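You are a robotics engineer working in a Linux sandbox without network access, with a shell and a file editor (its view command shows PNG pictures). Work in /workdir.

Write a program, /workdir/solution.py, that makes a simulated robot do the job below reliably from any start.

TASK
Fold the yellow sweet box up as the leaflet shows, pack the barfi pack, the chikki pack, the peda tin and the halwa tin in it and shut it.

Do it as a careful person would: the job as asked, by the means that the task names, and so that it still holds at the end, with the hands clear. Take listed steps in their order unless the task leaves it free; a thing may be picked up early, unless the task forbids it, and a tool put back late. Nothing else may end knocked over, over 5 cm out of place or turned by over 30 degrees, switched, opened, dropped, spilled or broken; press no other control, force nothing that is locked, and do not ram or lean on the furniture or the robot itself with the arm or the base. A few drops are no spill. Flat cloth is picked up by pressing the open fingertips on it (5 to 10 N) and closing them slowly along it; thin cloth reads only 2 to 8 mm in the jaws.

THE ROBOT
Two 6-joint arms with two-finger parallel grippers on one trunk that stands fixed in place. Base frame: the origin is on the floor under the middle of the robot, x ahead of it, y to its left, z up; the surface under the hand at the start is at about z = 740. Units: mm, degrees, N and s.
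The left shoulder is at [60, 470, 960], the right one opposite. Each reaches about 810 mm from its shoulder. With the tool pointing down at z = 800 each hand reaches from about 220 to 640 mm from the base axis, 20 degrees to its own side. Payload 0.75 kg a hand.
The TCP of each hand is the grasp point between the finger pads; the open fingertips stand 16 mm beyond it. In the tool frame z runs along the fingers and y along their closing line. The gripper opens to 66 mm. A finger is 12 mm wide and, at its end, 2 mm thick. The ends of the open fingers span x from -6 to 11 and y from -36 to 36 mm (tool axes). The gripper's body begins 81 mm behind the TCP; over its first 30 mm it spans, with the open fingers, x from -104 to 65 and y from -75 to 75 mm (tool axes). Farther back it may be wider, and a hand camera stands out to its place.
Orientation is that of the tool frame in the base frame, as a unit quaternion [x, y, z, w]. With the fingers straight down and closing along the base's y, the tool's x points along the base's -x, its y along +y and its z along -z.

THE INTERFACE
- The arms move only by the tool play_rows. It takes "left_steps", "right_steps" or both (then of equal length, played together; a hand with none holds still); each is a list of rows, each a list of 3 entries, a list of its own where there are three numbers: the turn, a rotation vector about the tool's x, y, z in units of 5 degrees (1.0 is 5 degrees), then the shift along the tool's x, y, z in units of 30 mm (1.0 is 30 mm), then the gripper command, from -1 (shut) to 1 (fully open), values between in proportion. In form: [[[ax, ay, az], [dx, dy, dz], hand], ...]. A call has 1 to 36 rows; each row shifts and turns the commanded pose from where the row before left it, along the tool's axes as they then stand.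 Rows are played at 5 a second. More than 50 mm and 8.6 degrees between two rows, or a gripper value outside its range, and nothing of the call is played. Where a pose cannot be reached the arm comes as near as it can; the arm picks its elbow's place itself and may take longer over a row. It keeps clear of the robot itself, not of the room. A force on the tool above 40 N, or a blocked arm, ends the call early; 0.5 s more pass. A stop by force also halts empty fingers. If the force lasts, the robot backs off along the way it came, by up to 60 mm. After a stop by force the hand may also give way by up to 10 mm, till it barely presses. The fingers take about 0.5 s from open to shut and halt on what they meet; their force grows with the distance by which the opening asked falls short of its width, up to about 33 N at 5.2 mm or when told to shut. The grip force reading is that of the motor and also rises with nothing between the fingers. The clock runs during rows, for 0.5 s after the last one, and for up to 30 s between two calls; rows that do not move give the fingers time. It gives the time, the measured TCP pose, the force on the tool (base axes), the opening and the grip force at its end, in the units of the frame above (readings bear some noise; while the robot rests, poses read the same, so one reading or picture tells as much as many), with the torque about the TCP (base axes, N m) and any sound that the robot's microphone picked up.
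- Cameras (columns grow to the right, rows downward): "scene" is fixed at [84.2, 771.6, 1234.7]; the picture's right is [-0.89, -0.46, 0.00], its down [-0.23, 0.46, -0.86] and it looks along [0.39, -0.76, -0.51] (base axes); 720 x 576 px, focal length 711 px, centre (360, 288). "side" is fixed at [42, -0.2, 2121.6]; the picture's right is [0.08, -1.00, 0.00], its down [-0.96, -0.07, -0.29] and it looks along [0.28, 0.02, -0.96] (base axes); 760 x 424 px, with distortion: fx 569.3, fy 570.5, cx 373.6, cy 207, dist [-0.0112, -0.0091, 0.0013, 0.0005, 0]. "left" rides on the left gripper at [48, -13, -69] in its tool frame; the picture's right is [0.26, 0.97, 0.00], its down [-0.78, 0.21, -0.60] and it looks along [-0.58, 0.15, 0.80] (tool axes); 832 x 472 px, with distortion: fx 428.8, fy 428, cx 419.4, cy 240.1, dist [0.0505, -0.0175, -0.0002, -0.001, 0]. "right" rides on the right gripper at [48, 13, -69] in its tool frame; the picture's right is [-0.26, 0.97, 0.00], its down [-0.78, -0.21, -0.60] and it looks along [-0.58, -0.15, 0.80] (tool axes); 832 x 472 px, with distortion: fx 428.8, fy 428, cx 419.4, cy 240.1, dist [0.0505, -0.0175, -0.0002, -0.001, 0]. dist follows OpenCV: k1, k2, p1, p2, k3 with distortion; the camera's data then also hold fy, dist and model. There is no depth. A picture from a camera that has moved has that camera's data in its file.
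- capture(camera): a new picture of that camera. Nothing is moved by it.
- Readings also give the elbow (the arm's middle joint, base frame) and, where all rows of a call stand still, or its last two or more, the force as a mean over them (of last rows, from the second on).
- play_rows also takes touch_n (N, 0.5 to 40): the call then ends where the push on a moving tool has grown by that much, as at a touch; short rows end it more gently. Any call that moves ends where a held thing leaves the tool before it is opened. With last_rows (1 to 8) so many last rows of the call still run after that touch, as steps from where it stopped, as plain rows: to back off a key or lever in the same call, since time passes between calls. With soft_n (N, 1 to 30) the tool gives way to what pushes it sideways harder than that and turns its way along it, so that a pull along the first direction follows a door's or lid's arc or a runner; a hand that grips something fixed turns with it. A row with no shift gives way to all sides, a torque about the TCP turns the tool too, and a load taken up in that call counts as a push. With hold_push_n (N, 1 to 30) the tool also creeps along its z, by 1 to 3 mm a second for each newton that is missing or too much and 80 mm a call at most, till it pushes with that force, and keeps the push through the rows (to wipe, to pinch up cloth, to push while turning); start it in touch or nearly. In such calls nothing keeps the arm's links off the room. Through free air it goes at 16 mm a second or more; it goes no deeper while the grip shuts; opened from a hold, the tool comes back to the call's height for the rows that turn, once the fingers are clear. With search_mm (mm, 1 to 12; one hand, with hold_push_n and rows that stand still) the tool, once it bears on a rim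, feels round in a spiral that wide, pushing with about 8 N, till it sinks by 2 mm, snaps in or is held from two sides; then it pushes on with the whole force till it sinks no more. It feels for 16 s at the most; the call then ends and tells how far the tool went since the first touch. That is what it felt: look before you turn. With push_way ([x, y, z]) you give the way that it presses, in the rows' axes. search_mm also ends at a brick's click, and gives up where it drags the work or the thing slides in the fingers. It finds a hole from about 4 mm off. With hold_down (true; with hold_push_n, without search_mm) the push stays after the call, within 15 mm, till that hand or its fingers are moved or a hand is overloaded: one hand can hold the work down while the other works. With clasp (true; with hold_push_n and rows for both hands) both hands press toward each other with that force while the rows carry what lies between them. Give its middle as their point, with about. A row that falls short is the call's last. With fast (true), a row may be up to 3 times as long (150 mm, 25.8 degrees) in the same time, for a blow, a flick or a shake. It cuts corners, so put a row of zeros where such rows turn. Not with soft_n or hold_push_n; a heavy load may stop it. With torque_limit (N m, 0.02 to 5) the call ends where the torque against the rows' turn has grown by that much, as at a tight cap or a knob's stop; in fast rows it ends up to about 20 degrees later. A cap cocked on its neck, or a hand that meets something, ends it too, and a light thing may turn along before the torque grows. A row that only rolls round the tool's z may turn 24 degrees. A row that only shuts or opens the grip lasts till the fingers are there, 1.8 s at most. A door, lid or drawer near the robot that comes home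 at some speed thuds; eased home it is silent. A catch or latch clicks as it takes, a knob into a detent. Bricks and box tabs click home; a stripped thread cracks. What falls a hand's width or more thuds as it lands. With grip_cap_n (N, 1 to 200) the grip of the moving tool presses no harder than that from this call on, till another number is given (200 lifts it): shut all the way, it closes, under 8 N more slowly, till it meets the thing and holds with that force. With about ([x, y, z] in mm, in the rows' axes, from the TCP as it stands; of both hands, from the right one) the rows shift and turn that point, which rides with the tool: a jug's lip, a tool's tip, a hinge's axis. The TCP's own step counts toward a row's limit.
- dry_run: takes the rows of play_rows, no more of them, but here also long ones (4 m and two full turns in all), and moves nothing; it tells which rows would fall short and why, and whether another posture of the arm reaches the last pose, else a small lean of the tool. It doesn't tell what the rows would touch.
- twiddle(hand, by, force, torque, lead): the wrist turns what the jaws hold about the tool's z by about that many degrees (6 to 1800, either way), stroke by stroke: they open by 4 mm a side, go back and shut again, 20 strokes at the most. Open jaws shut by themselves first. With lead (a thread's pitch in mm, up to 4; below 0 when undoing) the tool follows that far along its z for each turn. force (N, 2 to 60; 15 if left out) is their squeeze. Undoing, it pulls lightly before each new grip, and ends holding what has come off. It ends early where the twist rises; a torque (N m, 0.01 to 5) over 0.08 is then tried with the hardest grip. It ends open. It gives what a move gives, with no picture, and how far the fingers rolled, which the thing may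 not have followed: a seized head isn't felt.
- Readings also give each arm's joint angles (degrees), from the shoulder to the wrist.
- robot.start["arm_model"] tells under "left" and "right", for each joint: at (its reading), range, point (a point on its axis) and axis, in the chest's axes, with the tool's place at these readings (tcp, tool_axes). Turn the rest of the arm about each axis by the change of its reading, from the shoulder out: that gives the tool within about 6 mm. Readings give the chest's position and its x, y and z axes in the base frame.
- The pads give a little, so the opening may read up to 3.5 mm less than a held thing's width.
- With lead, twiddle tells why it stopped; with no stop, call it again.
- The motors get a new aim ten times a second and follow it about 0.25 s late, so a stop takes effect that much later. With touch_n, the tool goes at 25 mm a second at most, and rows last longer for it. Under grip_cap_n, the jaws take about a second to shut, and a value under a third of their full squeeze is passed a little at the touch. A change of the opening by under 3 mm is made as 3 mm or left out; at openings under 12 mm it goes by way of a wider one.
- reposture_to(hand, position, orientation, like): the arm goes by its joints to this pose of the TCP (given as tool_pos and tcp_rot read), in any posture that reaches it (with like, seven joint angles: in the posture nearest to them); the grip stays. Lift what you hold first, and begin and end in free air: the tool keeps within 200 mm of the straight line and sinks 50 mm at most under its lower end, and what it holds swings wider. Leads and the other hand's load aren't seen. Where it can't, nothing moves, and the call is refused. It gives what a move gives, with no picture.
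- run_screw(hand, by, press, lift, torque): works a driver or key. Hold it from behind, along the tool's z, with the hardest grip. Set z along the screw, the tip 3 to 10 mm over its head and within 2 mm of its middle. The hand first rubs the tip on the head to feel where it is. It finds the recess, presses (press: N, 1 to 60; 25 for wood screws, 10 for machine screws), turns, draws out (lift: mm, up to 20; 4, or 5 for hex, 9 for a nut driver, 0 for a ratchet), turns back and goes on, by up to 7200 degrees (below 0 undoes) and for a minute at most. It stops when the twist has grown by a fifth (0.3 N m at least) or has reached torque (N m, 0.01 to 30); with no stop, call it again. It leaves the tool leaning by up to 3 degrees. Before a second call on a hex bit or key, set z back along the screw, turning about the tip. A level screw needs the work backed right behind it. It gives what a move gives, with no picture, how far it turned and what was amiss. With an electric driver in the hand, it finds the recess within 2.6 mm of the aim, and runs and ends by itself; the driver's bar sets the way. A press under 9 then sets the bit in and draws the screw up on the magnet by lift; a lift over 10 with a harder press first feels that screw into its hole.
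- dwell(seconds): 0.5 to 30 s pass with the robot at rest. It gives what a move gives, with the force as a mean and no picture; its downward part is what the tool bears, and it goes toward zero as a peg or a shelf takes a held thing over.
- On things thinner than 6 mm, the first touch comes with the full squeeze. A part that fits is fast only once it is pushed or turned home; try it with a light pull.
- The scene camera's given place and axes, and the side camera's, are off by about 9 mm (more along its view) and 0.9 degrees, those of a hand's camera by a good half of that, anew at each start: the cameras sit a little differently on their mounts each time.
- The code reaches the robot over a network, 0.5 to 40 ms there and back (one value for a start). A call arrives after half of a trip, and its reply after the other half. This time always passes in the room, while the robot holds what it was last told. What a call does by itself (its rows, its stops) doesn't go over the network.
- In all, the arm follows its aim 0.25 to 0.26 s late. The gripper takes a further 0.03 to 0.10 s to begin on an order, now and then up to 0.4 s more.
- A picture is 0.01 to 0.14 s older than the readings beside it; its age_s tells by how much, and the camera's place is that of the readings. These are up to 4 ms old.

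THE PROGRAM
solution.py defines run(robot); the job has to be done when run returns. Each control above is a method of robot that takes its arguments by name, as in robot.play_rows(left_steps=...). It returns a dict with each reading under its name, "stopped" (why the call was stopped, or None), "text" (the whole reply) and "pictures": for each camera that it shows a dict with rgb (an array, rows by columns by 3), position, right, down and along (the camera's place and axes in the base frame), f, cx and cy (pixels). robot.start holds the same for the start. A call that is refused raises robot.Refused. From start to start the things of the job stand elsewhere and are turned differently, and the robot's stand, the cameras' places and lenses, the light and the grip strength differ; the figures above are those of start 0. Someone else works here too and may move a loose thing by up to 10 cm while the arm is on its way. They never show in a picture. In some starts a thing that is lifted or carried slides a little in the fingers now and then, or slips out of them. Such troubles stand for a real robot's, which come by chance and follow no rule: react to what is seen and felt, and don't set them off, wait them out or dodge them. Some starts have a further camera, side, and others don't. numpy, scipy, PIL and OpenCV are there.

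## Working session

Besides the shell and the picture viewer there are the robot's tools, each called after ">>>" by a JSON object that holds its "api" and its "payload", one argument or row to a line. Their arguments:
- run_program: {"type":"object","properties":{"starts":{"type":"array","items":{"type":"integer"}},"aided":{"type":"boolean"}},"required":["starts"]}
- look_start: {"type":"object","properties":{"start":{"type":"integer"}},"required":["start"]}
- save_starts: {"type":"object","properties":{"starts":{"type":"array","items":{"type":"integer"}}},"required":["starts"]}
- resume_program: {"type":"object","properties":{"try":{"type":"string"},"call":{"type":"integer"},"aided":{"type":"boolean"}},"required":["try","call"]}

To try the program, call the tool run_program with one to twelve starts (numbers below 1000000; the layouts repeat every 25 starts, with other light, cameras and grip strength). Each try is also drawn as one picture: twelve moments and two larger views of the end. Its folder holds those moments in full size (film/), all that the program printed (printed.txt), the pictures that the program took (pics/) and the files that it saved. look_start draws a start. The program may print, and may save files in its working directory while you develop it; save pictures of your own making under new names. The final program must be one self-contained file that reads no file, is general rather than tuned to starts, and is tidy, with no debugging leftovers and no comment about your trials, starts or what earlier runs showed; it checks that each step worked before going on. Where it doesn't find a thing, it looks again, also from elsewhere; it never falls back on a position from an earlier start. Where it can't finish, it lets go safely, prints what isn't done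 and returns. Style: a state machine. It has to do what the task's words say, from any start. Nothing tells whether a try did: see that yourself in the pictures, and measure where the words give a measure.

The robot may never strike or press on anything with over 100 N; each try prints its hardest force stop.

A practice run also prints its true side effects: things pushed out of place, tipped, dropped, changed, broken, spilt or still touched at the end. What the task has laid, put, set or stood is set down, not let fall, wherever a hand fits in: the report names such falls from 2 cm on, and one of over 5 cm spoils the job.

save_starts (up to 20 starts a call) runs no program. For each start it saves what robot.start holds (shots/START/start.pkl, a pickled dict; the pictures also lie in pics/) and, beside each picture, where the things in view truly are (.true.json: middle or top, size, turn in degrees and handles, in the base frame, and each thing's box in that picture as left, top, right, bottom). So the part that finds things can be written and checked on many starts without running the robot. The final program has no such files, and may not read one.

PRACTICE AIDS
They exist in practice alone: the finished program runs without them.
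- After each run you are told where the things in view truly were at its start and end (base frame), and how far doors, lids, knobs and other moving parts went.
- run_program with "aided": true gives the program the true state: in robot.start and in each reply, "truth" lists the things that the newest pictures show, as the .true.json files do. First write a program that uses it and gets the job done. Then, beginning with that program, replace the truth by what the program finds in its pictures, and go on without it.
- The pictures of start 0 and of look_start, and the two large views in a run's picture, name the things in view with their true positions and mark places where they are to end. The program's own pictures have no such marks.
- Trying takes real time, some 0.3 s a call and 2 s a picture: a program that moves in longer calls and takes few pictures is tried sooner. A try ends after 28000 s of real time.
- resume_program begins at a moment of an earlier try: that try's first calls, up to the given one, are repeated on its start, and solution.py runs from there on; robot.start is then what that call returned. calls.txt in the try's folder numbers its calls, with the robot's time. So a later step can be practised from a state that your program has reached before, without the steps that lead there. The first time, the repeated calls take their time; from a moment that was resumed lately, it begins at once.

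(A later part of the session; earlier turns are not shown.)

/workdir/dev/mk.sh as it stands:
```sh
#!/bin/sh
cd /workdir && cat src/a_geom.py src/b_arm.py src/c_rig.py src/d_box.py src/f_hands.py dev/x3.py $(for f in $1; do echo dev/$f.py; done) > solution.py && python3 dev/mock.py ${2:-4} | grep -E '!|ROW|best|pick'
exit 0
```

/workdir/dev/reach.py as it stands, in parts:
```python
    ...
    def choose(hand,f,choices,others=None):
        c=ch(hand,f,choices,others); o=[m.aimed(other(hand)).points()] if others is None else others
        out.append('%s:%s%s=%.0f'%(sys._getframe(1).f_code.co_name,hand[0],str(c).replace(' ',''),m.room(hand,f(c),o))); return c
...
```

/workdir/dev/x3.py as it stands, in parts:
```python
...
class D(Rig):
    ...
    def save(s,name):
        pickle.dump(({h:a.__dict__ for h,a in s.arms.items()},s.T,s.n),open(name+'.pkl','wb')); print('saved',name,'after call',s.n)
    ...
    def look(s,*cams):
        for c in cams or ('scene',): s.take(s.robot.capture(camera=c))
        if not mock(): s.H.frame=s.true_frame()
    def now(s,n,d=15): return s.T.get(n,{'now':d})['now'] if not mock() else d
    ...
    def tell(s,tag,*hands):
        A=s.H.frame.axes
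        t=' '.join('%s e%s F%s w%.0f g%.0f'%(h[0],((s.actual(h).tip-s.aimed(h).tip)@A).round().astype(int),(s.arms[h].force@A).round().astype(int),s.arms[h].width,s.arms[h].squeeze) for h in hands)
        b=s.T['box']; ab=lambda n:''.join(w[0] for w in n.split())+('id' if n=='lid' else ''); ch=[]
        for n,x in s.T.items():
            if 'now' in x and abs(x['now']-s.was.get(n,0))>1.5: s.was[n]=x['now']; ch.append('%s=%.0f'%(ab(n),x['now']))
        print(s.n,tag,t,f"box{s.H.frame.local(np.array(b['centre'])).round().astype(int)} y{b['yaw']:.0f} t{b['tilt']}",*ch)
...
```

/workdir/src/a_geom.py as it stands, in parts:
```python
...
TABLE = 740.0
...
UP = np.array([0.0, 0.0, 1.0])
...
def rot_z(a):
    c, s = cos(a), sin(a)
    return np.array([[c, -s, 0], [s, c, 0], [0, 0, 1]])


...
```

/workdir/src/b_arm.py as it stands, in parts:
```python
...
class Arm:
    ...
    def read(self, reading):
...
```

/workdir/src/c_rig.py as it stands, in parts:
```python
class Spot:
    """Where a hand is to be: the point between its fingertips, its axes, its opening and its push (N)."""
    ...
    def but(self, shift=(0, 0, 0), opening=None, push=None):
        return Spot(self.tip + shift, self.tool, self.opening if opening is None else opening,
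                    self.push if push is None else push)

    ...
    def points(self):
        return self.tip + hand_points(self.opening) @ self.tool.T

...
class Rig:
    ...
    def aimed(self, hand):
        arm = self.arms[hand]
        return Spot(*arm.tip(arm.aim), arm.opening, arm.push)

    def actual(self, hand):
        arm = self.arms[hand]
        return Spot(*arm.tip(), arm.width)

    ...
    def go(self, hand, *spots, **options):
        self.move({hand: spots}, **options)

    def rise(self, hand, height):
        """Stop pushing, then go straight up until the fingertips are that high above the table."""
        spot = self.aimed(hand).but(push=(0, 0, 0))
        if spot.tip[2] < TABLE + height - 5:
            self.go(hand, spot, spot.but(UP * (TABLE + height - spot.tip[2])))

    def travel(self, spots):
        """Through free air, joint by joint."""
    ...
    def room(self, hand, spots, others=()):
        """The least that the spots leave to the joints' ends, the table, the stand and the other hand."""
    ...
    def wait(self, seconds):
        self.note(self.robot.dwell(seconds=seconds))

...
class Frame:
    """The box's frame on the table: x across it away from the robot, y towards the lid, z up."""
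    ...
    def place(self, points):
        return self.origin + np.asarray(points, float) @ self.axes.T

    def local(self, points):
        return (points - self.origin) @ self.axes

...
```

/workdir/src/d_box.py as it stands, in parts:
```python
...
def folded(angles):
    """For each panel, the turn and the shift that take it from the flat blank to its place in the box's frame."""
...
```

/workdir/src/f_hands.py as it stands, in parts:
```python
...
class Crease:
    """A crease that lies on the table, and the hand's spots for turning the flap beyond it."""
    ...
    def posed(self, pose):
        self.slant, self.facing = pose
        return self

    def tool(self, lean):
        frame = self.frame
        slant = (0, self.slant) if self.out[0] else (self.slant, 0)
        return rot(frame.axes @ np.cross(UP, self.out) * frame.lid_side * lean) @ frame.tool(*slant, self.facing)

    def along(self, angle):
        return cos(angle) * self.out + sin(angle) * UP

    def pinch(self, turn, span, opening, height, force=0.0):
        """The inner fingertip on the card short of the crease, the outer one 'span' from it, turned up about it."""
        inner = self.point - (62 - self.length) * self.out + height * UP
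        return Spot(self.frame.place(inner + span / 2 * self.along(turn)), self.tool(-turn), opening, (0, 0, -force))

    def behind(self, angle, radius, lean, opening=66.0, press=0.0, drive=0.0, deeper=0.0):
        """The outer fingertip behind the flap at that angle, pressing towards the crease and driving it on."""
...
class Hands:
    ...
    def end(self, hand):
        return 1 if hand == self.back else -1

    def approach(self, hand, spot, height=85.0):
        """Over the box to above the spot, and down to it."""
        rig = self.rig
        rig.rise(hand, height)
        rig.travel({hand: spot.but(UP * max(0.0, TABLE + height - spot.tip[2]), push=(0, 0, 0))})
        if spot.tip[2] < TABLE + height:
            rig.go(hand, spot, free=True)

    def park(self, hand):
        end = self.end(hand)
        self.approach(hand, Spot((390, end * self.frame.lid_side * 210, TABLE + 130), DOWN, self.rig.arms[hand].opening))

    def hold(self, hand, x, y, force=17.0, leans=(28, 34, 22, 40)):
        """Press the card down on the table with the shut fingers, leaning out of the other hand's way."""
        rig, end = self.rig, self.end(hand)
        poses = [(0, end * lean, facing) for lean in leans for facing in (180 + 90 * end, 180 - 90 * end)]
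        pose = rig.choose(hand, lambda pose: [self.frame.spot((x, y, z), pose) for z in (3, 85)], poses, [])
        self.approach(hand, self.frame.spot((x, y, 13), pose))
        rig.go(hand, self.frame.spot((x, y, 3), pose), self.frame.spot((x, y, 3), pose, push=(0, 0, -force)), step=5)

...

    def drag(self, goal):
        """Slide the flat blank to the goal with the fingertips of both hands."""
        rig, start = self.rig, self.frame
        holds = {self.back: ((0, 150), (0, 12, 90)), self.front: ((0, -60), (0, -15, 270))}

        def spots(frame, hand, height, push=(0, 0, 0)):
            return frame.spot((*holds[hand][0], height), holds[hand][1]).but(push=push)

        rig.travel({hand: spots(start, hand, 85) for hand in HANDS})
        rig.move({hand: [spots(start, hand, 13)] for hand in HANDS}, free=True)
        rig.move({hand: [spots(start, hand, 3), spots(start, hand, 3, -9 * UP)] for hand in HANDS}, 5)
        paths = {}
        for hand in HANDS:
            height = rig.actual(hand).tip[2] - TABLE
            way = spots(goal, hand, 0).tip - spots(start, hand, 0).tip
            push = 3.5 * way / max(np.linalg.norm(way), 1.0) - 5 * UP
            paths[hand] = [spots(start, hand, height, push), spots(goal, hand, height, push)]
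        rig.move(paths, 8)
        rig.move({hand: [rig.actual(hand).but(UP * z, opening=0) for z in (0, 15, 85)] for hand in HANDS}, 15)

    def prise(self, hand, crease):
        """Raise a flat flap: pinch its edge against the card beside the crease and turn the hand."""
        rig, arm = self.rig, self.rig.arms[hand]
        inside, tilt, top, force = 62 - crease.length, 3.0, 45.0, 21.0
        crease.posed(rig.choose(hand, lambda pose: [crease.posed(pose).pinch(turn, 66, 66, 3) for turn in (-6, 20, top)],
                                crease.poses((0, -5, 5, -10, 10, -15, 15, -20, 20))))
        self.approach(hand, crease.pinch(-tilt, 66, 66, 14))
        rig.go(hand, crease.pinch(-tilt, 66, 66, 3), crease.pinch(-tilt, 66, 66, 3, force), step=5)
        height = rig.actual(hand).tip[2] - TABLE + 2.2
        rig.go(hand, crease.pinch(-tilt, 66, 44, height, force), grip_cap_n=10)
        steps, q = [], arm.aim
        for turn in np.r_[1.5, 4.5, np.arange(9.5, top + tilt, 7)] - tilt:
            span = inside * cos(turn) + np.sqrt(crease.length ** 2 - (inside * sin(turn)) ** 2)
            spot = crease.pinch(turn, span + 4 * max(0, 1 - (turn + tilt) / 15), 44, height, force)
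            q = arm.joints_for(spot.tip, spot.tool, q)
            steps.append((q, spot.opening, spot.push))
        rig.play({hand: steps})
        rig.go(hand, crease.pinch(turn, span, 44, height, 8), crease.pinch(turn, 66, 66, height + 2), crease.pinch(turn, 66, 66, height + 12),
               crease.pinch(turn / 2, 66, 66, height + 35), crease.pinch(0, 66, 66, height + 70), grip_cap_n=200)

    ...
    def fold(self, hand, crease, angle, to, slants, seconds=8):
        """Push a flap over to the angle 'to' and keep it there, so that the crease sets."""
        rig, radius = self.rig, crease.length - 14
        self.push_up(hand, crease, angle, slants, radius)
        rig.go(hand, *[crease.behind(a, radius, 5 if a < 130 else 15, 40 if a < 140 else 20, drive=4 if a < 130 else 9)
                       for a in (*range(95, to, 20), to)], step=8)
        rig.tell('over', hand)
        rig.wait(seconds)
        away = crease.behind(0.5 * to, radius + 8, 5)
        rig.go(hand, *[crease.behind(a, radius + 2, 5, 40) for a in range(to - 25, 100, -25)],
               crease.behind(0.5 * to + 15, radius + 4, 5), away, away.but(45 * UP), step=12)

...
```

```bash
cd /workdir; python3 - <<'E'
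import re
p='src/f_hands.py'; s=open(p).read()
s=s.replace('def drag(self, goal):','def drag(self, goal, front_y=-60):').replace('self.front: ((0, -60), (0, -15, 270))}','self.front: ((0, front_y), (0, -15, 270))}')
open(p,'w').write(s)
E
cat > dev/e17.py <<'E'
RESUME='/workdir/runs/048_start4/rolled.pkl'
def run(robot):
    m=D(robot); H=m.H
    goal=Frame(385,-55,0,1); H.drag(goal,0); H.frame=goal; m.tell('dragged'); H.park(R); m.look(); m.tell('look')
    m.prise(L,'right lid wing',(77.1,204),(1,0),42.5); m.prise(L,'left lid wing',(-77.1,204),(-1,0),42.5)
    m.prise(L,'lid flap',(0,255.6),(0,1),42.2)
    H.park(L); m.save('prised2'); H.hold(R,0,140,leans=(28,22,34))
    for sx,name in ((-1,'left lid wing'),(1,'right lid wing')):
        H.fold(L,Crease(H.frame,(sx*77.1,208),(sx,0),42.5),m.now(name),125,(10,15,20,25),3); m.look(); m.tell(name,L)
    m.save('wings')
    H.fold(L,Crease(H.frame,(0,255.6),(0,1),42.2),m.now('lid flap'),172,(0,-8,8,-16,16)); m.look(); m.tell('flap',L)
    H.park(L); m.look(); m.tell('end'); m.save('flap')
E
dev/mk.sh "e17"
```

```text
  !call 136 hands -3 table 139 margin 43 x 296 drag run
  !call 137 hands -3 table 67 margin 41 x 296 drag run
  !call 138 hands -3 table 57 margin 39 x 296 drag run
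  !call 139 hands -3 table 57 margin 39 x 296 drag run
  !call 140 hands -3 table 57 margin 46 x 310 drag run
  !call 141 hands 3 table 146 margin 57 x 309 approach park
  !call 147 hands 241 table 41 margin -3 x 276 prise run
  !call 148 hands 225 table 41 margin -14 x 276 go prise
  !call 193 hands -5 table 46 margin 20 x 310 go fold
```

```bash
cd /workdir; cat > dev/e18.py <<'E'
RESUME='/workdir/runs/048_start4/rolled.pkl'
def run(robot):
    m=D(robot); H=m.H
    for gx,gy,yaw in ((385,-55,0),(385,-75,0),(360,-55,0),(410,-55,0),(385,-55,10),(385,-55,-10),(385,-55,20)):
      H.frame=Frame(gx,gy,yaw,1)
      for py in (190,204):
        c=Crease(H.frame,(77.1,py),(1,0),42.5)
        print('best',gx,gy,yaw,py,[(sl,f,int(m.room(L,[c.posed((sl,f)).pinch(t,66,66,3) for t in (-6,10,20,30,40,45)]))) for sl in (-25,-20,-15,-10,-5,0,10,20) for f in (270,90) if m.room(L,[c.posed((sl,f)).pinch(t,66,66,3) for t in (-6,10,20,30,40,45)])>-5])
E
dev/mk.sh "e18"
```

```text
best 385 -55 0 190 [(-15, 270, -3), (-15, 90, 4), (-10, 270, -4), (-10, 90, 12), (-5, 270, -4), (-5, 90, 19), (0, 90, 25), (10, 270, -4), (10, 90, 13)]
best 385 -55 0 204 [(-20, 270, -4), (-20, 90, 1), (-15, 90, 10), (-10, 90, 17), (-5, 90, 23), (0, 90, 28), (10, 90, 11)]
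best 385 -75 0 190 [(-10, 270, -2), (-10, 90, 4), (-5, 270, -3), (-5, 90, 12), (0, 270, -3), (0, 90, 19), (10, 270, -2), (10, 90, 17), (20, 270, -4), (20, 90, -4)]
best 385 -75 0 204 [(-15, 270, -3), (-15, 90, 1), (-10, 270, -4), (-10, 90, 10), (-5, 270, -4), (-5, 90, 17), (0, 270, -4), (0, 90, 23), (10, 270, -4), (10, 90, 14)]
best 360 -55 0 190 [(-25, 90, -3), (-20, 90, 7), (-15, 90, 15), (-10, 90, 22), (-5, 90, 28), (0, 90, 30), (10, 90, 13)]
best 360 -55 0 204 [(-25, 90, 4), (-20, 90, 13), (-15, 90, 20), (-10, 90, 25), (-5, 90, 28), (0, 90, 30), (10, 90, 10)]
best 410 -55 0 190 [(-10, 270, -3), (-10, 90, -1), (-5, 270, 0), (-5, 90, 8), (0, 270, 3), (0, 90, 15), (10, 270, 8), (10, 90, 15)]
best 410 -55 0 204 [(-15, 90, -4), (-10, 270, -1), (-10, 90, 6), (-5, 270, 1), (-5, 90, 13), (0, 270, 2), (0, 90, 19), (10, 270, 8), (10, 90, 12)]
best 385 -55 10 190 [(-25, 90, 3), (-20, 90, 13), (-15, 90, 21), (-10, 90, 25), (-5, 90, 28), (0, 270, -2), (0, 90, 30), (10, 270, 8), (10, 90, 21), (20, 270, 2), (20, 90, 2)]
best 385 -55 10 204 [(-25, 90, 10), (-20, 90, 19), (-15, 90, 22), (-10, 90, 25), (-5, 270, -4), (-5, 90, 28), (0, 270, 0), (0, 90, 30), (10, 270, 8), (10, 90, 19), (20, 270, 0), (20, 90, 0)]
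best 385 -55 -10 190 [(0, 270, -2), (0, 90, 3), (10, 270, 3), (10, 90, 3)]
best 385 -55 -10 204 [(-5, 90, 1), (0, 270, 0), (0, 90, 7), (10, 270, 2), (10, 90, 2)]
best 385 -55 20 190 [(-25, 90, 15), (-20, 90, 19), (-15, 90, 22), (-10, 90, 25), (-5, 90, 28), (0, 90, 28), (10, 270, -4), (10, 90, 19), (20, 270, 5), (20, 90, 5)]
best 385 -55 20 204 [(-25, 90, 15), (-20, 90, 19), (-15, 90, 22), (-10, 90, 25), (-5, 90, 28), (0, 90, 23), (10, 270, -2), (10, 90, 15), (20, 270, 3), (20, 90, 3)]
```

```bash
cd /workdir; python3 - <<'E'
p='src/f_hands.py'; s=open(p).read()
s=s.replace('for turn in (-6, 20, top)]','for turn in (-6, 8, 20, 32, top)]')
s=s.replace('holds = {self.back: ((0, 150), (0, 12, 90))','holds = {self.back: ((0, front_y + 210), (0, 12, 90))')
s=s.replace("away = crease.behind(0.5 * to, radius + 8, 5)","away = crease.behind(0.45 * to, radius + 8, 8, 48)")
s=s.replace("crease.behind(a, radius + 2, 5, 40) for a in range(to - 25, 100, -25)","crease.behind(a, radius + 2, 12, 30) for a in range(to - 25, 100, -25)")
s=s.replace("crease.behind(0.5 * to + 15, radius + 4, 5), away","crease.behind(0.5 * to + 10, radius + 4, 8, 48), away")
open(p,'w').write(s)
E
dev/mk.sh "e17"
```

```text
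(no output)
```

>>> {"api": "resume_program", "payload": {
  "try": "048_start4",
  "call": 135,
  "aided": true
}}

```text
start 4: the program ran to its end; ended at 492 s after 65 calls; force stops 0; side effects: sweet box lid is still touched; picture: runs/049_start4/film.png
truly, at the start (base frame, mm): yellow sweet box middle [381.0, -28.0, 741.0], turned 13.0 degrees; barfi pack middle [377.0, -422.0, 751.0], turned -134.0 degrees; yellow sweet box inside top [381.0, -26.0, 743.0], turned 13.0 degrees; chikki pack middle [495.0, -452.0, 750.0], turned -146.0 degrees; peda tin middle [536.0, 279.0, 751.0], turned -115.0 degrees; halwa tin middle [580.0, 379.0, 751.0], turned -88.0 degrees; yellow sweet box lid middle [338.0, 157.0, 741.0], turned to -0.0 degrees (shut 90.0, open 0.0); yellow sweet box back wall middle [359.0, 67.0, 741.0], turned to -0.0 degrees (shut 90.0, open 0.0); yellow sweet box left lid wing middle [243.0, 137.0, 741.0], turned to 0.0 degrees (shut 90.0, open 0.0); yellow sweet box left front ear middle [300.0, -147.0, 741.0], turned to -0.0 degrees (shut 90.0, open 0.0); yellow sweet box left back ear middle [255.0, 42.0, 741.0], turned to 0.0 degrees (shut 90.0, open 0.0); yellow sweet box lid flap middle [318.0, 242.0, 741.0], turned to 0.0 degrees (shut 90.0, open 0.0); yellow sweet box front wall middle [404.0, -122.0, 741.0], turned to -0.0 degrees (shut 90.0, open 0.0); yellow sweet box right lid wing middle [431.0, 182.0, 741.0], turned to 0.0 degrees (shut 90.0, open 0.0); yellow sweet box wall top middle [410.0, -150.0, 741.0], turned to -0.0 degrees (shut 90.0, open 0.0); yellow sweet box inner wall middle [417.0, -178.0, 741.0], turned to -0.0 degrees (shut 90.0, open 0.0)
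truly, at the end (base frame, mm): yellow sweet box middle [395.0, -70.0, 742.0], turned 3.0 degrees; barfi pack middle [377.0, -422.0, 751.0], turned -134.0 degrees; yellow sweet box inside top [395.0, -68.0, 743.0], turned 3.0 degrees; chikki pack middle [495.0, -452.0, 750.0], turned -146.0 degrees; peda tin middle [536.0, 279.0, 751.0], turned -115.0 degrees; halwa tin middle [580.0, 379.0, 751.0], turned -88.0 degrees; yellow sweet box back wall middle [390.0, 27.0, 741.0], turned to -0.1 degrees (shut 90.0, open 0.0); yellow sweet box lid middle [385.0, 119.0, 741.0], turned to 0.2 degrees (shut 90.0, open 0.0); yellow sweet box right back ear middle [444.0, 4.0, 767.0], turned to 83.8 degrees (shut 90.0, open 0.0); yellow sweet box left back ear middle [338.0, -4.0, 767.0], turned to 88.2 degrees (shut 90.0, open 0.0); yellow sweet box left lid wing middle [301.0, 118.0, 759.0], turned to 68.4 degrees (shut 90.0, open 0.0); yellow sweet box right lid wing middle [470.0, 127.0, 759.0], turned to 65.1 degrees (shut 90.0, open 0.0); yellow sweet box lid flap middle [382.0, 181.0, 762.0], turned to 102.8 degrees (shut 90.0, open 0.0); yellow sweet box left side middle [314.0, -74.0, 767.0], turned to 90.2 degrees (shut 90.0, open 0.0); yellow sweet box right side middle [476.0, -65.0, 767.0], turned to 90.6 degrees (shut 90.0, open 0.0); yellow sweet box inner wall middle [398.0, -134.0, 769.0], turned to 100.0 degrees (shut 90.0, open 0.0)
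truly, parts that move: yellow sweet box lid turns from 90 (shut) to 0 (open) degrees: -0 at the start, -0.2 to 2.4 on the way, 0.2 at the end; yellow sweet box back wall turns from 90 (shut) to 0 (open) degrees: -0 at the start, -0.6 to 0.2 on the way, -0.1 at the end; yellow sweet box left lid wing turns from 90 (shut) to 0 (open) degrees: 0 at the start, 0 to 122.3 on the way, 68.4 at the end; yellow sweet box left front ear turns from 90 (shut) to 0 (open) degrees: -0 at the start, -0 to 89.6 on the way, 89.6 at the end; yellow sweet box left back ear turns from 90 (shut) to 0 (open) degrees: 0 at the start, 0 to 88.4 on the way, 88.2 at the end; yellow sweet box lid flap turns from 90 (shut) to 0 (open) degrees: 0 at the start, 0 to 172 on the way, 102.8 at the end; yellow sweet box front wall turns from 90 (shut) to 0 (open) degrees: -0 at the start, -0 to 90.6 on the way, 89.6 at the end; yellow sweet box right lid wing turns from 90 (shut) to 0 (open) degrees: 0 at the start, 0 to 116.4 on the way, 65.1 at the end
140 dragged  box[2 7 2] y2 t0 lfe=90 lbe=88 fw=90 wt=79 iw=100 rfe=90 rbe=84 ls=90 rs=91
142 look  box[0 0 2] y2 t0
149 prised  box[0 0 2] y5 t0 rlw=27
156 >> ['stopped in row 2 (left hand): the held thing left the tool; the commanded pose is now the measured one']
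158 prised  box[0 0 2] y2 t0 llw=28
166 prised  box[0 0 2] y2 t0 lf=24
saved prised2 after call 168
177 over l e[-3 -3  0] F[-7  4  5] w41 g2 box[ 0 -1  2] y2 t0 llw=121
180 left lid wing l e[-1 -1  0] F[ 0  0 -5] w48 g0 box[0 0 2] y2 t0 llw=68
186 over l e[ 1  4 -2] F[12 -8 -2] w41 g2 box[1 1 2] y3 t0 rlw=116
189 right lid wing l e[ 0  2 -2] F[ 1 -1 -5] w48 g0 box[0 0 2] y3 t0 rlw=65
saved wings after call 189
195 over l e[-2 -1 -1] F[-5  5 12] w20 g0 box[ 0 -1  2] y3 t0 lf=172
198 flap l e[2 1 1] F[ 1  0 -4] w48 g0 box[0 0 2] y3 t0 lf=103
200 end  box[0 0 2] y3 t0
saved flap after call 200
```

```bash
cd /workdir; python3 - <<'E'
import json,glob,numpy as np
for st in range(25):
    T={}
    for f in glob.glob(f'shots/{st}/pics/*.true.json'):
        for t in json.load(open(f))['things']: T[t['name']]=t
    o=[]
    for n,sy in (('barfi pack',-470),('chikki pack',-470),('peda tin',470),('halwa tin',470)):
        if n not in T: o.append('   -   '); continue
        t=T[n]; c=t['centre']; d=np.hypot(c[0]-60,c[1]-sy); b=np.degrees(np.arctan2(c[1]-sy,c[0]-60))
        o.append('%4.0f,%4.0f d%3.0f a%3.0f'%(c[0],c[1],d,(t['yaw']-b+90)%180-90) if 'pack' in n else '%4.0f,%4.0f d%3.0f'%(c[0],c[1],d))
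    print(st,' | '.join(o))
print(T['barfi pack'],T['chikki pack'],T['peda tin'])
E
```

```text
0  463,-405 d408 a 46 |  467,-297 d442 a 51 |  728, 275 d696 |  440, 388 d389
1  406,-399 d353 a-65 |  589,-343 d544 a 11 |  383, 247 d393 |  471, 318 d438
2  458,-296 d434 a-82 |  691,-195 d688 a -9 |  585, 444 d526 |  490, 383 d439
3  414,-290 d397 a  7 |  588,-298 d555 a 79 |  430, 362 d385 |  621, 384 d568
4  377,-422 d321 a 37 |  495,-452 d435 a 32 |  536, 279 d513 |  580, 379 d528
5  331,-398 d280 a 56 |  494,-306 d464 a-83 |  520, 356 d474 |  342, 288 d336
6  431,-435 d373 a -0 |  326,-334 d299 a 41 |  360, 347 d324 |  334, 253 d350
7  273,-371 d235 a 58 |  479,-457 d419 a-21 |  383, 248 d392 |  255, 262 d285
8  489,-401 d435 a 72 |  600,-330 d558 a 25 |  649, 301 d613 |  472, 346 d430
9  644,-427 d586 a 41 |  443,-365 d397 a-84 |  435, 243 d438 |  590, 332 d548
10  447,-443 d388 a -4 |  638,-434 d579 a-58 |  523, 320 d487 |  334, 274 d337
11  383,-371 d338 a 68 |  621,-398 d566 a 19 |  543, 289 d516 |  659, 149 d680
12  507,-298 d479 a -7 |  494,-445 d435 a 85 |  468, 346 d426 |  276, 226 d326
13  348,-486 d288 a 28 |  358,-345 d323 a-16 |  390, 305 d369 |  698, 348 d650
14  323,-366 d283 a 54 |  641,-400 d585 a -7 |  493, 300 d465 |  421, 371 d374
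15  260,-327 d246 a 26 |  498,-320 d463 a-76 |  269, 257 d298 |  280, 412 d228
16  351,-310 d332 a-11 |  459,-300 d434 a-32 |  421, 297 d400 |  599, 259 d579
17  412,-322 d382 a 48 |  653,-400 d597 a-87 |  543, 407 d487 |  585, 283 d557
18  417,-397 d364 a 37 |  536,-305 d504 a -3 |  474, 358 d429 |  597, 394 d542
19  378,-393 d327 a 76 |  384,-482 d324 a  0 |  494, 317 d460 |  378, 230 d398
20  351,-342 d318 a-36 |  542,-381 d490 a-32 |  412, 337 d376 |  623, 347 d576
21  404,-307 d381 a -2 |  509,-328 d471 a 71 |  336, 309 d320 |  435, 345 d395
22  353,-371 d309 a-65 |  470,-476 d410 a -6 |  383, 290 d370 |  601, 261 d580
23  401,-352 d361 a-70 |  495,-313 d462 a-59 |  483, 292 d459 |  294, 324 d276
24  534,-425 d476 a  4 |  413,-314 d386 a 22 |  403, 358 d361 |  282, 283 d290
{'name': 'barfi pack', 'centre': [534.0, -425.0, 751.0], 'size': [62.0, 44.0, 22.0], 'yaw': 9.0, 'tilt': 0, 'foot_top_z': [740.0, 762.0]} {'name': 'chikki pack', 'centre': [413.0, -314.0, 750.0], 'size': [62.0, 40.0, 20.0], 'yaw': 46.0, 'tilt': 0, 'foot_top_z': [740.0, 760.0]} {'name': 'peda tin', 'centre': [403.0, 358.0, 751.0], 'size': [50.0, 50.0, 22.0], 'yaw': 86.0, 'tilt': 0, 'foot_top_z': [740.0, 762.0], 'box': [679, 178, 762, 244]}
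```

View /workdir/runs/049_start4/film.png

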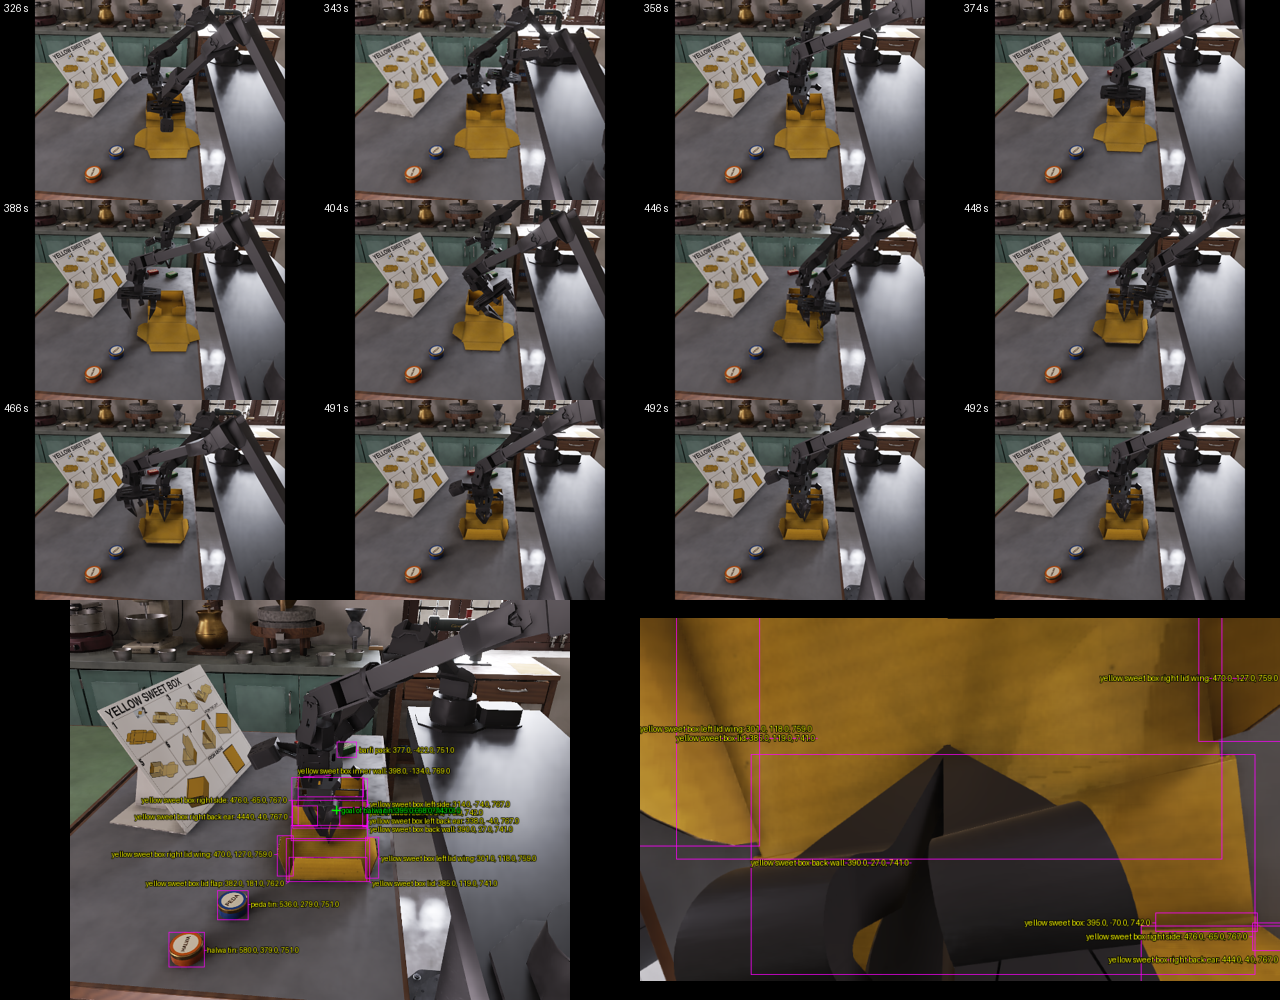

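```bash
cd /workdir; cat > dev/r3.py <<'E'
def raise_lid(m,wing):
    H=m.H; rig=m; F=H.frame; hand=H.back
    c=Crease(F,(-77.1,185),(-1,0),42.5)
    def spot(pose,back,lid,opening,r=17):
        c.posed(pose)
        tip=F.local(F.place(c.point+1.5*UP+r*c.along(wing)))
        turn,shift=folded({'back':back,'lid':lid})['lid']
        return Spot(F.place(turn@tip+shift),F.axes@turn@F.axes.T@c.tool(90-wing),opening)
    angs=[(b,-b/8) for b in (0,15,30,45,60,75,88)]
    H.hold(H.front,25,-15,leans=(28,22))
    for sl in (30,35,40,45):
        for f in (90,270): print('best',sl,f,[int(rig.room(hand,[spot((sl,f),b,l,0)],[rig.aimed(H.front).points()])) for b,l in angs])
    pose=rig.choose(hand,lambda pose:[spot(pose,b,l,0) for b,l in angs],[(sl,f) for sl in (35,40,45) for f in (90,270)]); print('pick',pose)
    first=spot(pose,0,0,40)
    H.approach(hand,first.but(-55*first.tool[:,2]))
    rig.go(hand,first,first.but(opening=0),first.but(opening=0),step=10,grip_cap_n=12); m.tell('grip',hand)
    rig.go(hand,*[spot(pose,b,l,0) for b,l in angs[1:]],step=10); m.look(); m.tell('up',hand,H.front)
    rig.wait(4)
    rig.go(hand,*[spot(pose,b,0,0) for b in (75,62,52)],step=10); m.look(); m.tell('down',hand)
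    last=spot(pose,52,0,40)
    rig.go(hand,last,last.but(-60*last.tool[:,2]),grip_cap_n=200); m.look(); m.tell('off',hand)
def pack(m,hand,name,goal,across):
    H=m.H; F=H.frame; t=m.T[name]; w=t['size'][1]; c=np.array([*t['centre'][:2],TABLE])
    def put(pose,z,opening): return F.spot((*goal,z),pose,opening)
    def get(ch,z,opening):
        pose,turn=ch
        return Spot(c+z*UP,rot_z(turn)@F.tool(*pose),opening)
    poses=[(-l,0,f) for l in (0,8,16) for f in (180,0)] if across else [(0,H.end(hand)*l,f) for l in (0,8,16) for f in (90,270)]
    turns=[t['yaw']-F.yaw+k for k in (0,180)] if across else [0,30,-30,60,-60,90,-90,120,-120]
    ch=m.choose(hand,lambda ch:[put(ch[0],8,w),put(ch[0],90,w),get(ch,6,66),get(ch,85,66)],[(p,a) for p in poses for a in turns]); print('pick',ch)
    H.approach(hand,get(ch,6,66)); m.go(hand,get(ch,6,0),get(ch,6,0),grip_cap_n=12); m.tell('grip',hand)
    z=m.actual(hand).tip[2]-TABLE
    m.go(hand,get(ch,95,0)); m.travel({hand:put(ch[0],95,0)}); m.tell('over',hand)
    m.go(hand,put(ch[0],z+14,0),free=True); m.go(hand,put(ch[0],z+3,0),put(ch[0],z+3,0).but(push=-2*UP),step=4); m.tell('down',hand)
    m.go(hand,put(ch[0],z+3,w+7),put(ch[0],z+3,w+7),put(ch[0],90,w+7),step=10,grip_cap_n=200)
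    m.look(); print(name,F.local(np.array(m.T[name]['centre'])),m.T[name]['yaw'],m.T[name]['tilt'])
E
cat > dev/e19.py <<'E'
RESUME='/workdir/runs/049_start4/prised2.pkl'
def run(robot):
    m=D(robot); H=m.H
    H.hold(R,0,140,leans=(28,22,34))
    for sx,name in ((-1,'left lid wing'),(1,'right lid wing')):
        H.fold(L,Crease(H.frame,(sx*77.1,208),(sx,0),42.5),m.now(name),152,(10,15,20,25)); m.look(); m.tell(name,L)
    H.fold(L,Crease(H.frame,(0,255.6),(0,1),42.2),m.now('lid flap'),172,(0,-8,8,-16,16)); m.look(); m.tell('flap',L)
    H.park(L); m.rise(R,85)
    goal=Frame(365,10,0,1); H.drag(goal,0); H.frame=goal; m.tell('dragged'); H.park(L); m.look(); m.tell('look'); m.save('flap')
    raise_lid(m,m.now('left lid wing',88)); H.park(L); H.park(R); m.look(); m.tell('raised'); m.save('raised')
    pack(m,R,'barfi pack',(35,-17),True); pack(m,R,'chikki pack',(-35,-17),True); H.park(R)
    pack(m,L,'peda tin',(30,36),False); pack(m,L,'halwa tin',(-30,36),False); H.park(L); m.look(); m.tell('packed'); m.save('packed')
E
dev/mk.sh "r3 e19"
```

```text
best 30 90 [20, 24, 36, 36, 36, 12, -7]
best 30 270 [20, 24, 36, 27, 21, 20, -7]
best 35 90 [27, 20, 36, 36, 36, 25, 3]
best 35 270 [27, 20, 36, 31, 23, 20, 3]
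best 40 90 [20, 20, 35, 36, 36, 36, 13]
best 40 270 [22, 20, 35, 36, 25, 21, 13]
best 45 90 [8, 23, 29, 36, 36, 36, 23]
best 45 270 [9, 23, 29, 36, 28, 22, 21]
pick (40, 90)
pick ((0, 0, 180), -134.0)
pick ((0, 0, 180), -146.0)
pick ((0, 0, 90), 0)
pick ((0, 0, 90), 0)
```

>>> {"api": "resume_program", "payload": {
  "try": "049_start4",
  "call": 168,
  "aided": true
}}

```text
start 4: the program ran to its end; ended at 671 s after 95 calls; force stops 0; side effects: none; picture: runs/050_start4/film.png
truly, at the start (base frame, mm): yellow sweet box middle [381.0, -28.0, 741.0], turned 13.0 degrees; barfi pack middle [377.0, -422.0, 751.0], turned -134.0 degrees; yellow sweet box inside top [381.0, -26.0, 743.0], turned 13.0 degrees; chikki pack middle [495.0, -452.0, 750.0], turned -146.0 degrees; peda tin middle [536.0, 279.0, 751.0], turned -115.0 degrees; halwa tin middle [580.0, 379.0, 751.0], turned -88.0 degrees; yellow sweet box lid middle [338.0, 157.0, 741.0], turned to -0.0 degrees (shut 90.0, open 0.0); yellow sweet box back wall middle [359.0, 67.0, 741.0], turned to -0.0 degrees (shut 90.0, open 0.0); yellow sweet box left lid wing middle [243.0, 137.0, 741.0], turned to 0.0 degrees (shut 90.0, open 0.0); yellow sweet box left front ear middle [300.0, -147.0, 741.0], turned to -0.0 degrees (shut 90.0, open 0.0); yellow sweet box left back ear middle [255.0, 42.0, 741.0], turned to 0.0 degrees (shut 90.0, open 0.0); yellow sweet box lid flap middle [318.0, 242.0, 741.0], turned to 0.0 degrees (shut 90.0, open 0.0); yellow sweet box front wall middle [404.0, -122.0, 741.0], turned to -0.0 degrees (shut 90.0, open 0.0); yellow sweet box right lid wing middle [431.0, 182.0, 741.0], turned to 0.0 degrees (shut 90.0, open 0.0); yellow sweet box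 wall top middle [410.0, -150.0, 741.0], turned to -0.0 degrees (shut 90.0, open 0.0); yellow sweet box inner wall middle [417.0, -178.0, 741.0], turned to -0.0 degrees (shut 90.0, open 0.0)
truly, at the end (base frame, mm): yellow sweet box middle [380.0, -3.0, 741.0], turned -1.0 degrees; barfi pack middle [417.0, -19.0, 754.0], turned -1.0 degrees; yellow sweet box inside top [380.0, -2.0, 743.0], turned -1.0 degrees; chikki pack middle [346.0, -20.0, 753.0], turned -1.0 degrees; peda tin middle [413.0, 29.0, 754.0], turned -126.0 degrees; halwa tin middle [350.0, 30.0, 754.0], turned -88.0 degrees; yellow sweet box lid flap middle [386.0, 231.0, 835.0], turned to 83.3 degrees (shut 90.0, open 0.0); yellow sweet box lid middle [385.0, 176.0, 789.0], turned to -2.5 degrees (shut 90.0, open 0.0); yellow sweet box right lid wing middle [457.0, 170.0, 808.0], turned to 102.7 degrees (shut 90.0, open 0.0); yellow sweet box left lid wing middle [309.0, 173.0, 808.0], turned to 95.2 degrees (shut 90.0, open 0.0); yellow sweet box wall top middle [379.0, -72.0, 793.0], turned to 84.0 degrees (shut 90.0, open 0.0); yellow sweet box back wall middle [383.0, 91.0, 753.0], turned to 25.4 degrees (shut 90.0, open 0.0); yellow sweet box front wall middle [379.0, -75.0, 767.0], turned to 89.5 degrees (shut 90.0, open 0.0); yellow sweet box inner wall middle [379.0, -68.0, 768.0], turned to 95.1 degrees (shut 90.0, open 0.0); yellow sweet box right back ear middle [435.0, 66.0, 767.0], turned to 84.5 degrees (shut 90.0, open 0.0); yellow sweet box left back ear middle [329.0, 67.0, 767.0], turned to 88.7 degrees (shut 90.0, open 0.0)
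truly, parts that move: yellow sweet box lid turns from 90 (shut) to 0 (open) degrees: -0 at the start, -2.6 to 3.9 on the way, -2.5 at the end; yellow sweet box back wall turns from 90 (shut) to 0 (open) degrees: -0 at the start, -0.4 to 76.5 on the way, 25.4 at the end; yellow sweet box left lid wing turns from 90 (shut) to 0 (open) degrees: 0 at the start, 0 to 161.6 on the way, 95.2 at the end; yellow sweet box left front ear turns from 90 (shut) to 0 (open) degrees: -0 at the start, -0 to 89.6 on the way, 89.6 at the end; yellow sweet box left back ear turns from 90 (shut) to 0 (open) degrees: 0 at the start, 0 to 88.8 on the way, 88.7 at the end; yellow sweet box lid flap turns from 90 (shut) to 0 (open) degrees: 0 at the start, 0 to 172 on the way, 83.3 at the end; yellow sweet box front wall turns from 90 (shut) to 0 (open) degrees: -0 at the start, -0 to 89.6 on the way, 89.5 at the end; yellow sweet box right lid wing turns from 90 (shut) to 0 (open) degrees: 0 at the start, 0 to 172 on the way, 102.7 at the end
177 over l e[ 2  2 -2] F[ 1 -3  7] w20 g0 box[0 0 2] y2 t0 llw=160 lfe=90 lbe=88 lf=24 fw=90 rlw=27 wt=79 iw=100 rfe=90 rbe=84 ls=90 rs=91
180 left lid wing l e[-1  0 -1] F[ 1 -1 -5] w48 g0 box[0 0 2] y2 t0 llw=96
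185 over l e[-9  3 -9] F[-7  7  7] w20 g0 box[1 0 2] y3 t0 rlw=172
188 right lid wing l e[ 0  1 -2] F[ 1  0 -4] w48 g0 box[0 0 2] y3 t0 rlw=103
193 over l e[-2  0 -1] F[-4  5 12] w20 g0 box[0 0 2] y3 t0 lf=172
196 flap l e[0 1 0] F[ 2 -1 -4] w48 g0 box[0 0 2] y3 t0 lf=103
203 dragged  box[ 14 -13   1] y2 t0 lf=94
205 look  box[0 0 1] y2 t0
saved flap after call 205
best 30 90 [29, 37, 57, 58, 42, 10, -25]
best 30 270 [29, 37, 45, 27, 19, 10, -25]
best 35 90 [30, 33, 53, 57, 50, 17, -20]
best 35 270 [32, 33, 53, 31, 20, 15, -20]
best 40 90 [21, 31, 46, 56, 56, 25, -5]
best 40 270 [20, 31, 46, 35, 22, 15, -5]
best 45 90 [13, 31, 40, 55, 57, 33, 8]
best 45 270 [7, 31, 40, 41, 24, 16, 8]
pick (45, 90)
212 grip l e[ 3 -4  3] F[-2  1  8] w2 g13 box[-1 -6  2] y1 t1 lf=113 wt=84 iw=95
214 up l e[-1  2  2] F[-7 17  2] w2 g12 r e[-2 -1 -2] F[ 2  3 22] w0 g20 box[0 0 1] y2 t0 bw=76 rbe=89
217 down l e[-2 -2  0] F[  6 -11  -4] w2 g12 box[0 0 1] y2 t0 lid=4 bw=47 lf=108 rbe=87
219 off l e[-1  1 -1] F[ 0 -2 -5] w40 g0 box[0 0 1] y2 t0 bw=33 lf=103
223 raised  box[0 0 1] y2 t0 lid=-0 rbe=85
saved raised after call 223
pick ((0, 0, 180), -136.0)
226 grip r e[-1  1 -1] F[-2  0  2] w43 g12 box[0 0 1] y2 t0
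229 over r e[-1  0  1] F[-8 -9  0] w43 g12 box[0 0 1] y2 t0
231 down r e[-1  0  1] F[-3 -4  8] w43 g12 box[0 0 1] y2 t0
barfi pack [ 35.5 -14.2  14. ] 2.0 0
pick ((0, 0, 180), -148.0)
236 grip r e[ 0 -1 -2] F[1 0 4] w39 g12 box[0 0 1] y2 t0
238 over r e[-1  1 -2] F[-6 -9  0] w39 g11 box[0 0 1] y2 t0
240 down r e[0 0 2] F[-6 -8 10] w39 g12 box[0 0 1] y2 t0
chikki pack [-34.6 -17.8  13. ] 3.0 0
pick ((0, 0, 90), 0)
246 grip l e[ 0  0 -1] F[ 4 -2  4] w48 g12 box[3 7 1] y-1 t0 lid=-3 bw=25 lf=83
248 over l e[-3 -2 -1] F[-9 12 -1] w48 g12 box[3 7 1] y-1 t0
250 down l e[ 1 -1  5] F[-2  2 11] w48 g11 box[3 7 1] y-1 t0
peda tin [32.2 33.9 25. ] -125.0 31
pick ((0, 0, 90), 0)
255 grip l e[-1  1 -3] F[0 0 4] w48 g12 box[0 0 1] y-1 t0
257 over l e[-2  2 -4] F[  7 -12  -3] w48 g12 box[0 0 1] y-1 t0
259 down l e[-2  1  0] F[0 0 7] w48 g12 box[ 0 -1  1] y-1 t0
halwa tin [-31.6  32.5  14. ] -88.0 0
263 packed  box[0 0 1] y-1 t0
saved packed after call 263
```

```bash
cd /workdir; cat > dev/r4.py <<'E'
def shut(m,b0,t0,detail=True):
    H=m.H; rig=m; F=H.frame; hand=H.back
    def rest(pose,z,f=0,y=-68): return F.spot((0,y,z),pose,0,(0,0,-f))
    hp=rig.choose(H.front,lambda p:[rest(p,54),rest(p,85)],[(lx,-ly,f) for ly in (36,42) for lx in (0,10,-10) for f in (180,0)],[]); print('pick',hp)
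    H.approach(H.front,rest(hp,64)); rig.go(H.front,rest(hp,55),rest(hp,54.5,8),step=5); m.tell('holder',H.front)
    def spot(pose,back,lid,r,lean,press=0,drive=0):
        turn,shift=folded({'back':back,'lid':lid})['lid']
        tool=F.tool(pose[0],lean,pose[1]); n=F.axes@-turn[:,2]; along=F.axes@turn[:,1]
        P=F.place(turn@(0,122.6+min(r,134.5),0)+shift)
        rear=tool[:,0]*np.sign(tool[:,0]@F.axes[:,1])
        d=max(r-134.5,0)
        tip=P+d*tool[:,2]+(6+0.3*d)*rear if d else P+n*abs(6*rear@n)
        return Spot(tip,tool,0,press*along-drive*n)
    K=[(b0,t0,134.5+25,45,-1,0),(b0+8,t0+6,134.5+25,45,-1.5,1),(max(50,b0+12),max(22,t0+10),134.5+15,42,-1,1.5),(62,36,110,40,0,1.5),(76,52,85,35,0,2),(86,64,75,30,1,2),(90,71,72,28,2,2.5),(90,76,72,26,2,3),(90,81,72,25,2,3)]
    pose=rig.choose(hand,lambda p:[spot(p,*k) for k in K],[(lx,f) for lx in (0,10,20,-10) for f in (270,90)]); print('pick',pose)
    a=spot(pose,*K[0]).but(push=(0,0,0)); out=a.but(F.axes@(0,14,0))
    rig.rise(hand,200); rig.travel({hand:out.but(UP*(TABLE+200-out.tip[2]))}); rig.go(hand,out,free=True)
    for k in K:
        rig.go(hand,spot(pose,*k),step=8)
        if detail: m.look()
        m.tell('k%d,%d'%k[:2],hand,H.front)
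    m.save('tucked')
    rig.go(H.front,rest(hp,57,0,-72),rest(hp,70,0,-110),rest(hp,100,0,-140))
    for f in (4,8):
        rig.go(hand,spot(pose,90,90,72,25,2,f),step=6); m.look(); m.tell('press',hand)
    rig.wait(8)
    rig.go(hand,spot(pose,90,90,72,25),spot(pose,90,90,72,25).but(25*UP),step=6); m.look(); m.tell('off',hand)
    rig.rise(hand,200); m.wait(5); m.look(); m.tell('end')
E
cat > dev/e20.py <<'E'
RESUME='/workdir/runs/050_start4/packed.pkl'
def run(robot):
    m=D(robot); H=m.H
    shut(m,m.now('back wall',25),m.now('lid',0))
E
dev/mk.sh "r4 e20"
```

```text
pick (0, -36, 180)
pick (0, 270)
```

>>> {"api": "resume_program", "payload": {
  "try": "050_start4",
  "call": 263,
  "aided": true
}}

```text
start 4: the program ran to its end; ended at 724 s after 35 calls; force stops 0; side effects: none; picture: runs/051_start4/film.png
truly, at the start (base frame, mm): yellow sweet box middle [381.0, -28.0, 741.0], turned 13.0 degrees; barfi pack middle [377.0, -422.0, 751.0], turned -134.0 degrees; yellow sweet box inside top [381.0, -26.0, 743.0], turned 13.0 degrees; chikki pack middle [495.0, -452.0, 750.0], turned -146.0 degrees; peda tin middle [536.0, 279.0, 751.0], turned -115.0 degrees; halwa tin middle [580.0, 379.0, 751.0], turned -88.0 degrees; yellow sweet box lid middle [338.0, 157.0, 741.0], turned to -0.0 degrees (shut 90.0, open 0.0); yellow sweet box back wall middle [359.0, 67.0, 741.0], turned to -0.0 degrees (shut 90.0, open 0.0); yellow sweet box left lid wing middle [243.0, 137.0, 741.0], turned to 0.0 degrees (shut 90.0, open 0.0); yellow sweet box left front ear middle [300.0, -147.0, 741.0], turned to -0.0 degrees (shut 90.0, open 0.0); yellow sweet box left back ear middle [255.0, 42.0, 741.0], turned to 0.0 degrees (shut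 90.0, open 0.0); yellow sweet box lid flap middle [318.0, 242.0, 741.0], turned to 0.0 degrees (shut 90.0, open 0.0); yellow sweet box front wall middle [404.0, -122.0, 741.0], turned to -0.0 degrees (shut 90.0, open 0.0); yellow sweet box right lid wing middle [431.0, 182.0, 741.0], turned to 0.0 degrees (shut 90.0, open 0.0); yellow sweet box wall top middle [410.0, -150.0, 741.0], turned to -0.0 degrees (shut 90.0, open 0.0); yellow sweet box inner wall middle [417.0, -178.0, 741.0], turned to -0.0 degrees (shut 90.0, open 0.0)
truly, at the end (base frame, mm): yellow sweet box middle [382.0, -7.0, 741.0], turned -1.0 degrees; barfi pack middle [413.0, -26.0, 754.0], turned -1.0 degrees; yellow sweet box inside top [383.0, -6.0, 743.0], turned -1.0 degrees; chikki pack middle [348.0, -25.0, 753.0], turned -1.0 degrees; peda tin middle [415.0, 25.0, 754.0], turned -126.0 degrees; halwa tin middle [352.0, 27.0, 754.0], turned -88.0 degrees; yellow sweet box lid flap middle [384.0, 66.0, 913.0], turned to 83.8 degrees (shut 90.0, open 0.0); yellow sweet box wall top middle [381.0, -76.0, 793.0], turned to 83.9 degrees (shut 90.0, open 0.0); yellow sweet box front wall middle [381.0, -79.0, 767.0], turned to 89.5 degrees (shut 90.0, open 0.0); yellow sweet box inner wall middle [381.0, -72.0, 768.0], turned to 95.2 degrees (shut 90.0, open 0.0); yellow sweet box lid middle [385.0, 92.0, 846.0], turned to 45.4 degrees (shut 90.0, open 0.0); yellow sweet box right lid wing middle [457.0, 72.0, 848.0], turned to 102.5 degrees (shut 90.0, open 0.0); yellow sweet box left lid wing middle [309.0, 75.0, 848.0], turned to 95.2 degrees (shut 90.0, open 0.0); yellow sweet box left side middle [301.0, -5.0, 767.0], turned to 89.5 degrees (shut 90.0, open 0.0); yellow sweet box right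 side middle [464.0, -10.0, 767.0], turned to 89.6 degrees (shut 90.0, open 0.0); yellow sweet box left back ear middle [331.0, 63.0, 767.0], turned to 88.6 degrees (shut 90.0, open 0.0)
truly, parts that move: yellow sweet box lid turns from 90 (shut) to 0 (open) degrees: -0 at the start, -2.6 to 79.6 on the way, 45.4 at the end; yellow sweet box back wall turns from 90 (shut) to 0 (open) degrees: -0 at the start, -1.5 to 90.6 on the way, 88.8 at the end; yellow sweet box left lid wing turns from 90 (shut) to 0 (open) degrees: 0 at the start, 0 to 161.6 on the way, 95.2 at the end; yellow sweet box left front ear turns from 90 (shut) to 0 (open) degrees: -0 at the start, -0 to 89.6 on the way, 89.6 at the end; yellow sweet box left back ear turns from 90 (shut) to 0 (open) degrees: 0 at the start, 0 to 90.6 on the way, 88.6 at the end; yellow sweet box lid flap turns from 90 (shut) to 0 (open) degrees: 0 at the start, 0 to 172 on the way, 83.8 at the end; yellow sweet box front wall turns from 90 (shut) to 0 (open) degrees: -0 at the start, -0 to 89.6 on the way, 89.5 at the end; yellow sweet box right lid wing turns from 90 (shut) to 0 (open) degrees: 0 at the start, 0 to 172 on the way, 102.5 at the end
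pick (0, -36, 180)
266 holder r e[-1 -2 -3] F[ 0  0 10] w0 g17 box[0 0 1] y-1 t0 lid=-2 bw=25 llw=95 lfe=90 lbe=89 lf=83 fw=90 rlw=103 wt=84 iw=95 rfe=90 rbe=84 ls=90 rs=90
pick (0, 270)
271 k25,-2 l e[0 0 0] F[-5  1  2] w0 g20 r e[-1 -2 -3] F[ 0 -2 11] w0 g17 box[0 0 1] y-1 t0
273 k33,3 l e[ 1 -1  2] F[ 0  0 -6] w0 g20 r e[-1 -2 -3] F[-1 -1 10] w0 g17 box[0 0 1] y-1 t0 lid=-0
275 k50,22 l e[ 0  0 -1] F[ 1  0 -4] w0 g20 r e[-1 -2 -3] F[ 0 -1 11] w0 g17 box[0 0 1] y-1 t0 lid=4 bw=64
277 k62,36 l e[ 1  0 -1] F[-4  4  2] w0 g19 r e[-1 -2 -3] F[ 1  0 12] w0 g18 box[0 0 1] y-1 t0 lid=7 bw=83
279 k76,52 l e[3 2 1] F[-4  7  3] w0 g20 r e[-1 -2 -3] F[ 0  1 11] w0 g17 box[0 0 1] y-1 t0 lid=29 bw=90 rbe=90
281 k86,64 l e[ 2 -1  1] F[-5  7  3] w0 g20 r e[-1 -2 -3] F[ 1  0 10] w0 g17 box[0 0 1] y-1 t0 lid=56
283 k90,71 l e[ 1 -1  2] F[-5  7  3] w0 g20 r e[-1 -2 -3] F[ 0  0 11] w0 g17 box[0 0 1] y-1 t0 lid=67
285 k90,76 l e[ 2 -1  3] F[-6  8  4] w0 g20 r e[-1 -2 -3] F[ 0 -1 10] w0 g17 box[0 0 1] y-1 t0 lid=71 lf=88
287 k90,81 l e[2 0 8] F[-10  13  13] w0 g19 r e[ 0 -3 -3] F[-1 -1 10] w0 g17 box[0 0 1] y-2 t0 lbe=91
saved tucked after call 287
290 press l e[ 4 -4 11] F[-5 10 16] w0 g19 box[0 0 1] y-1 t0 lid=77 lf=73
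292 press l e[ 4 -4 11] F[ 2  0 21] w0 g19 box[0 0 1] y-1 t0
295 off l e[ 2  0 -1] F[ 1 -2 -6] w0 g20 box[0 0 1] y-1 t0 lid=69 bw=89 lf=83
298 end  box[0 0 1] y-1 t0 lid=45 lbe=89
```

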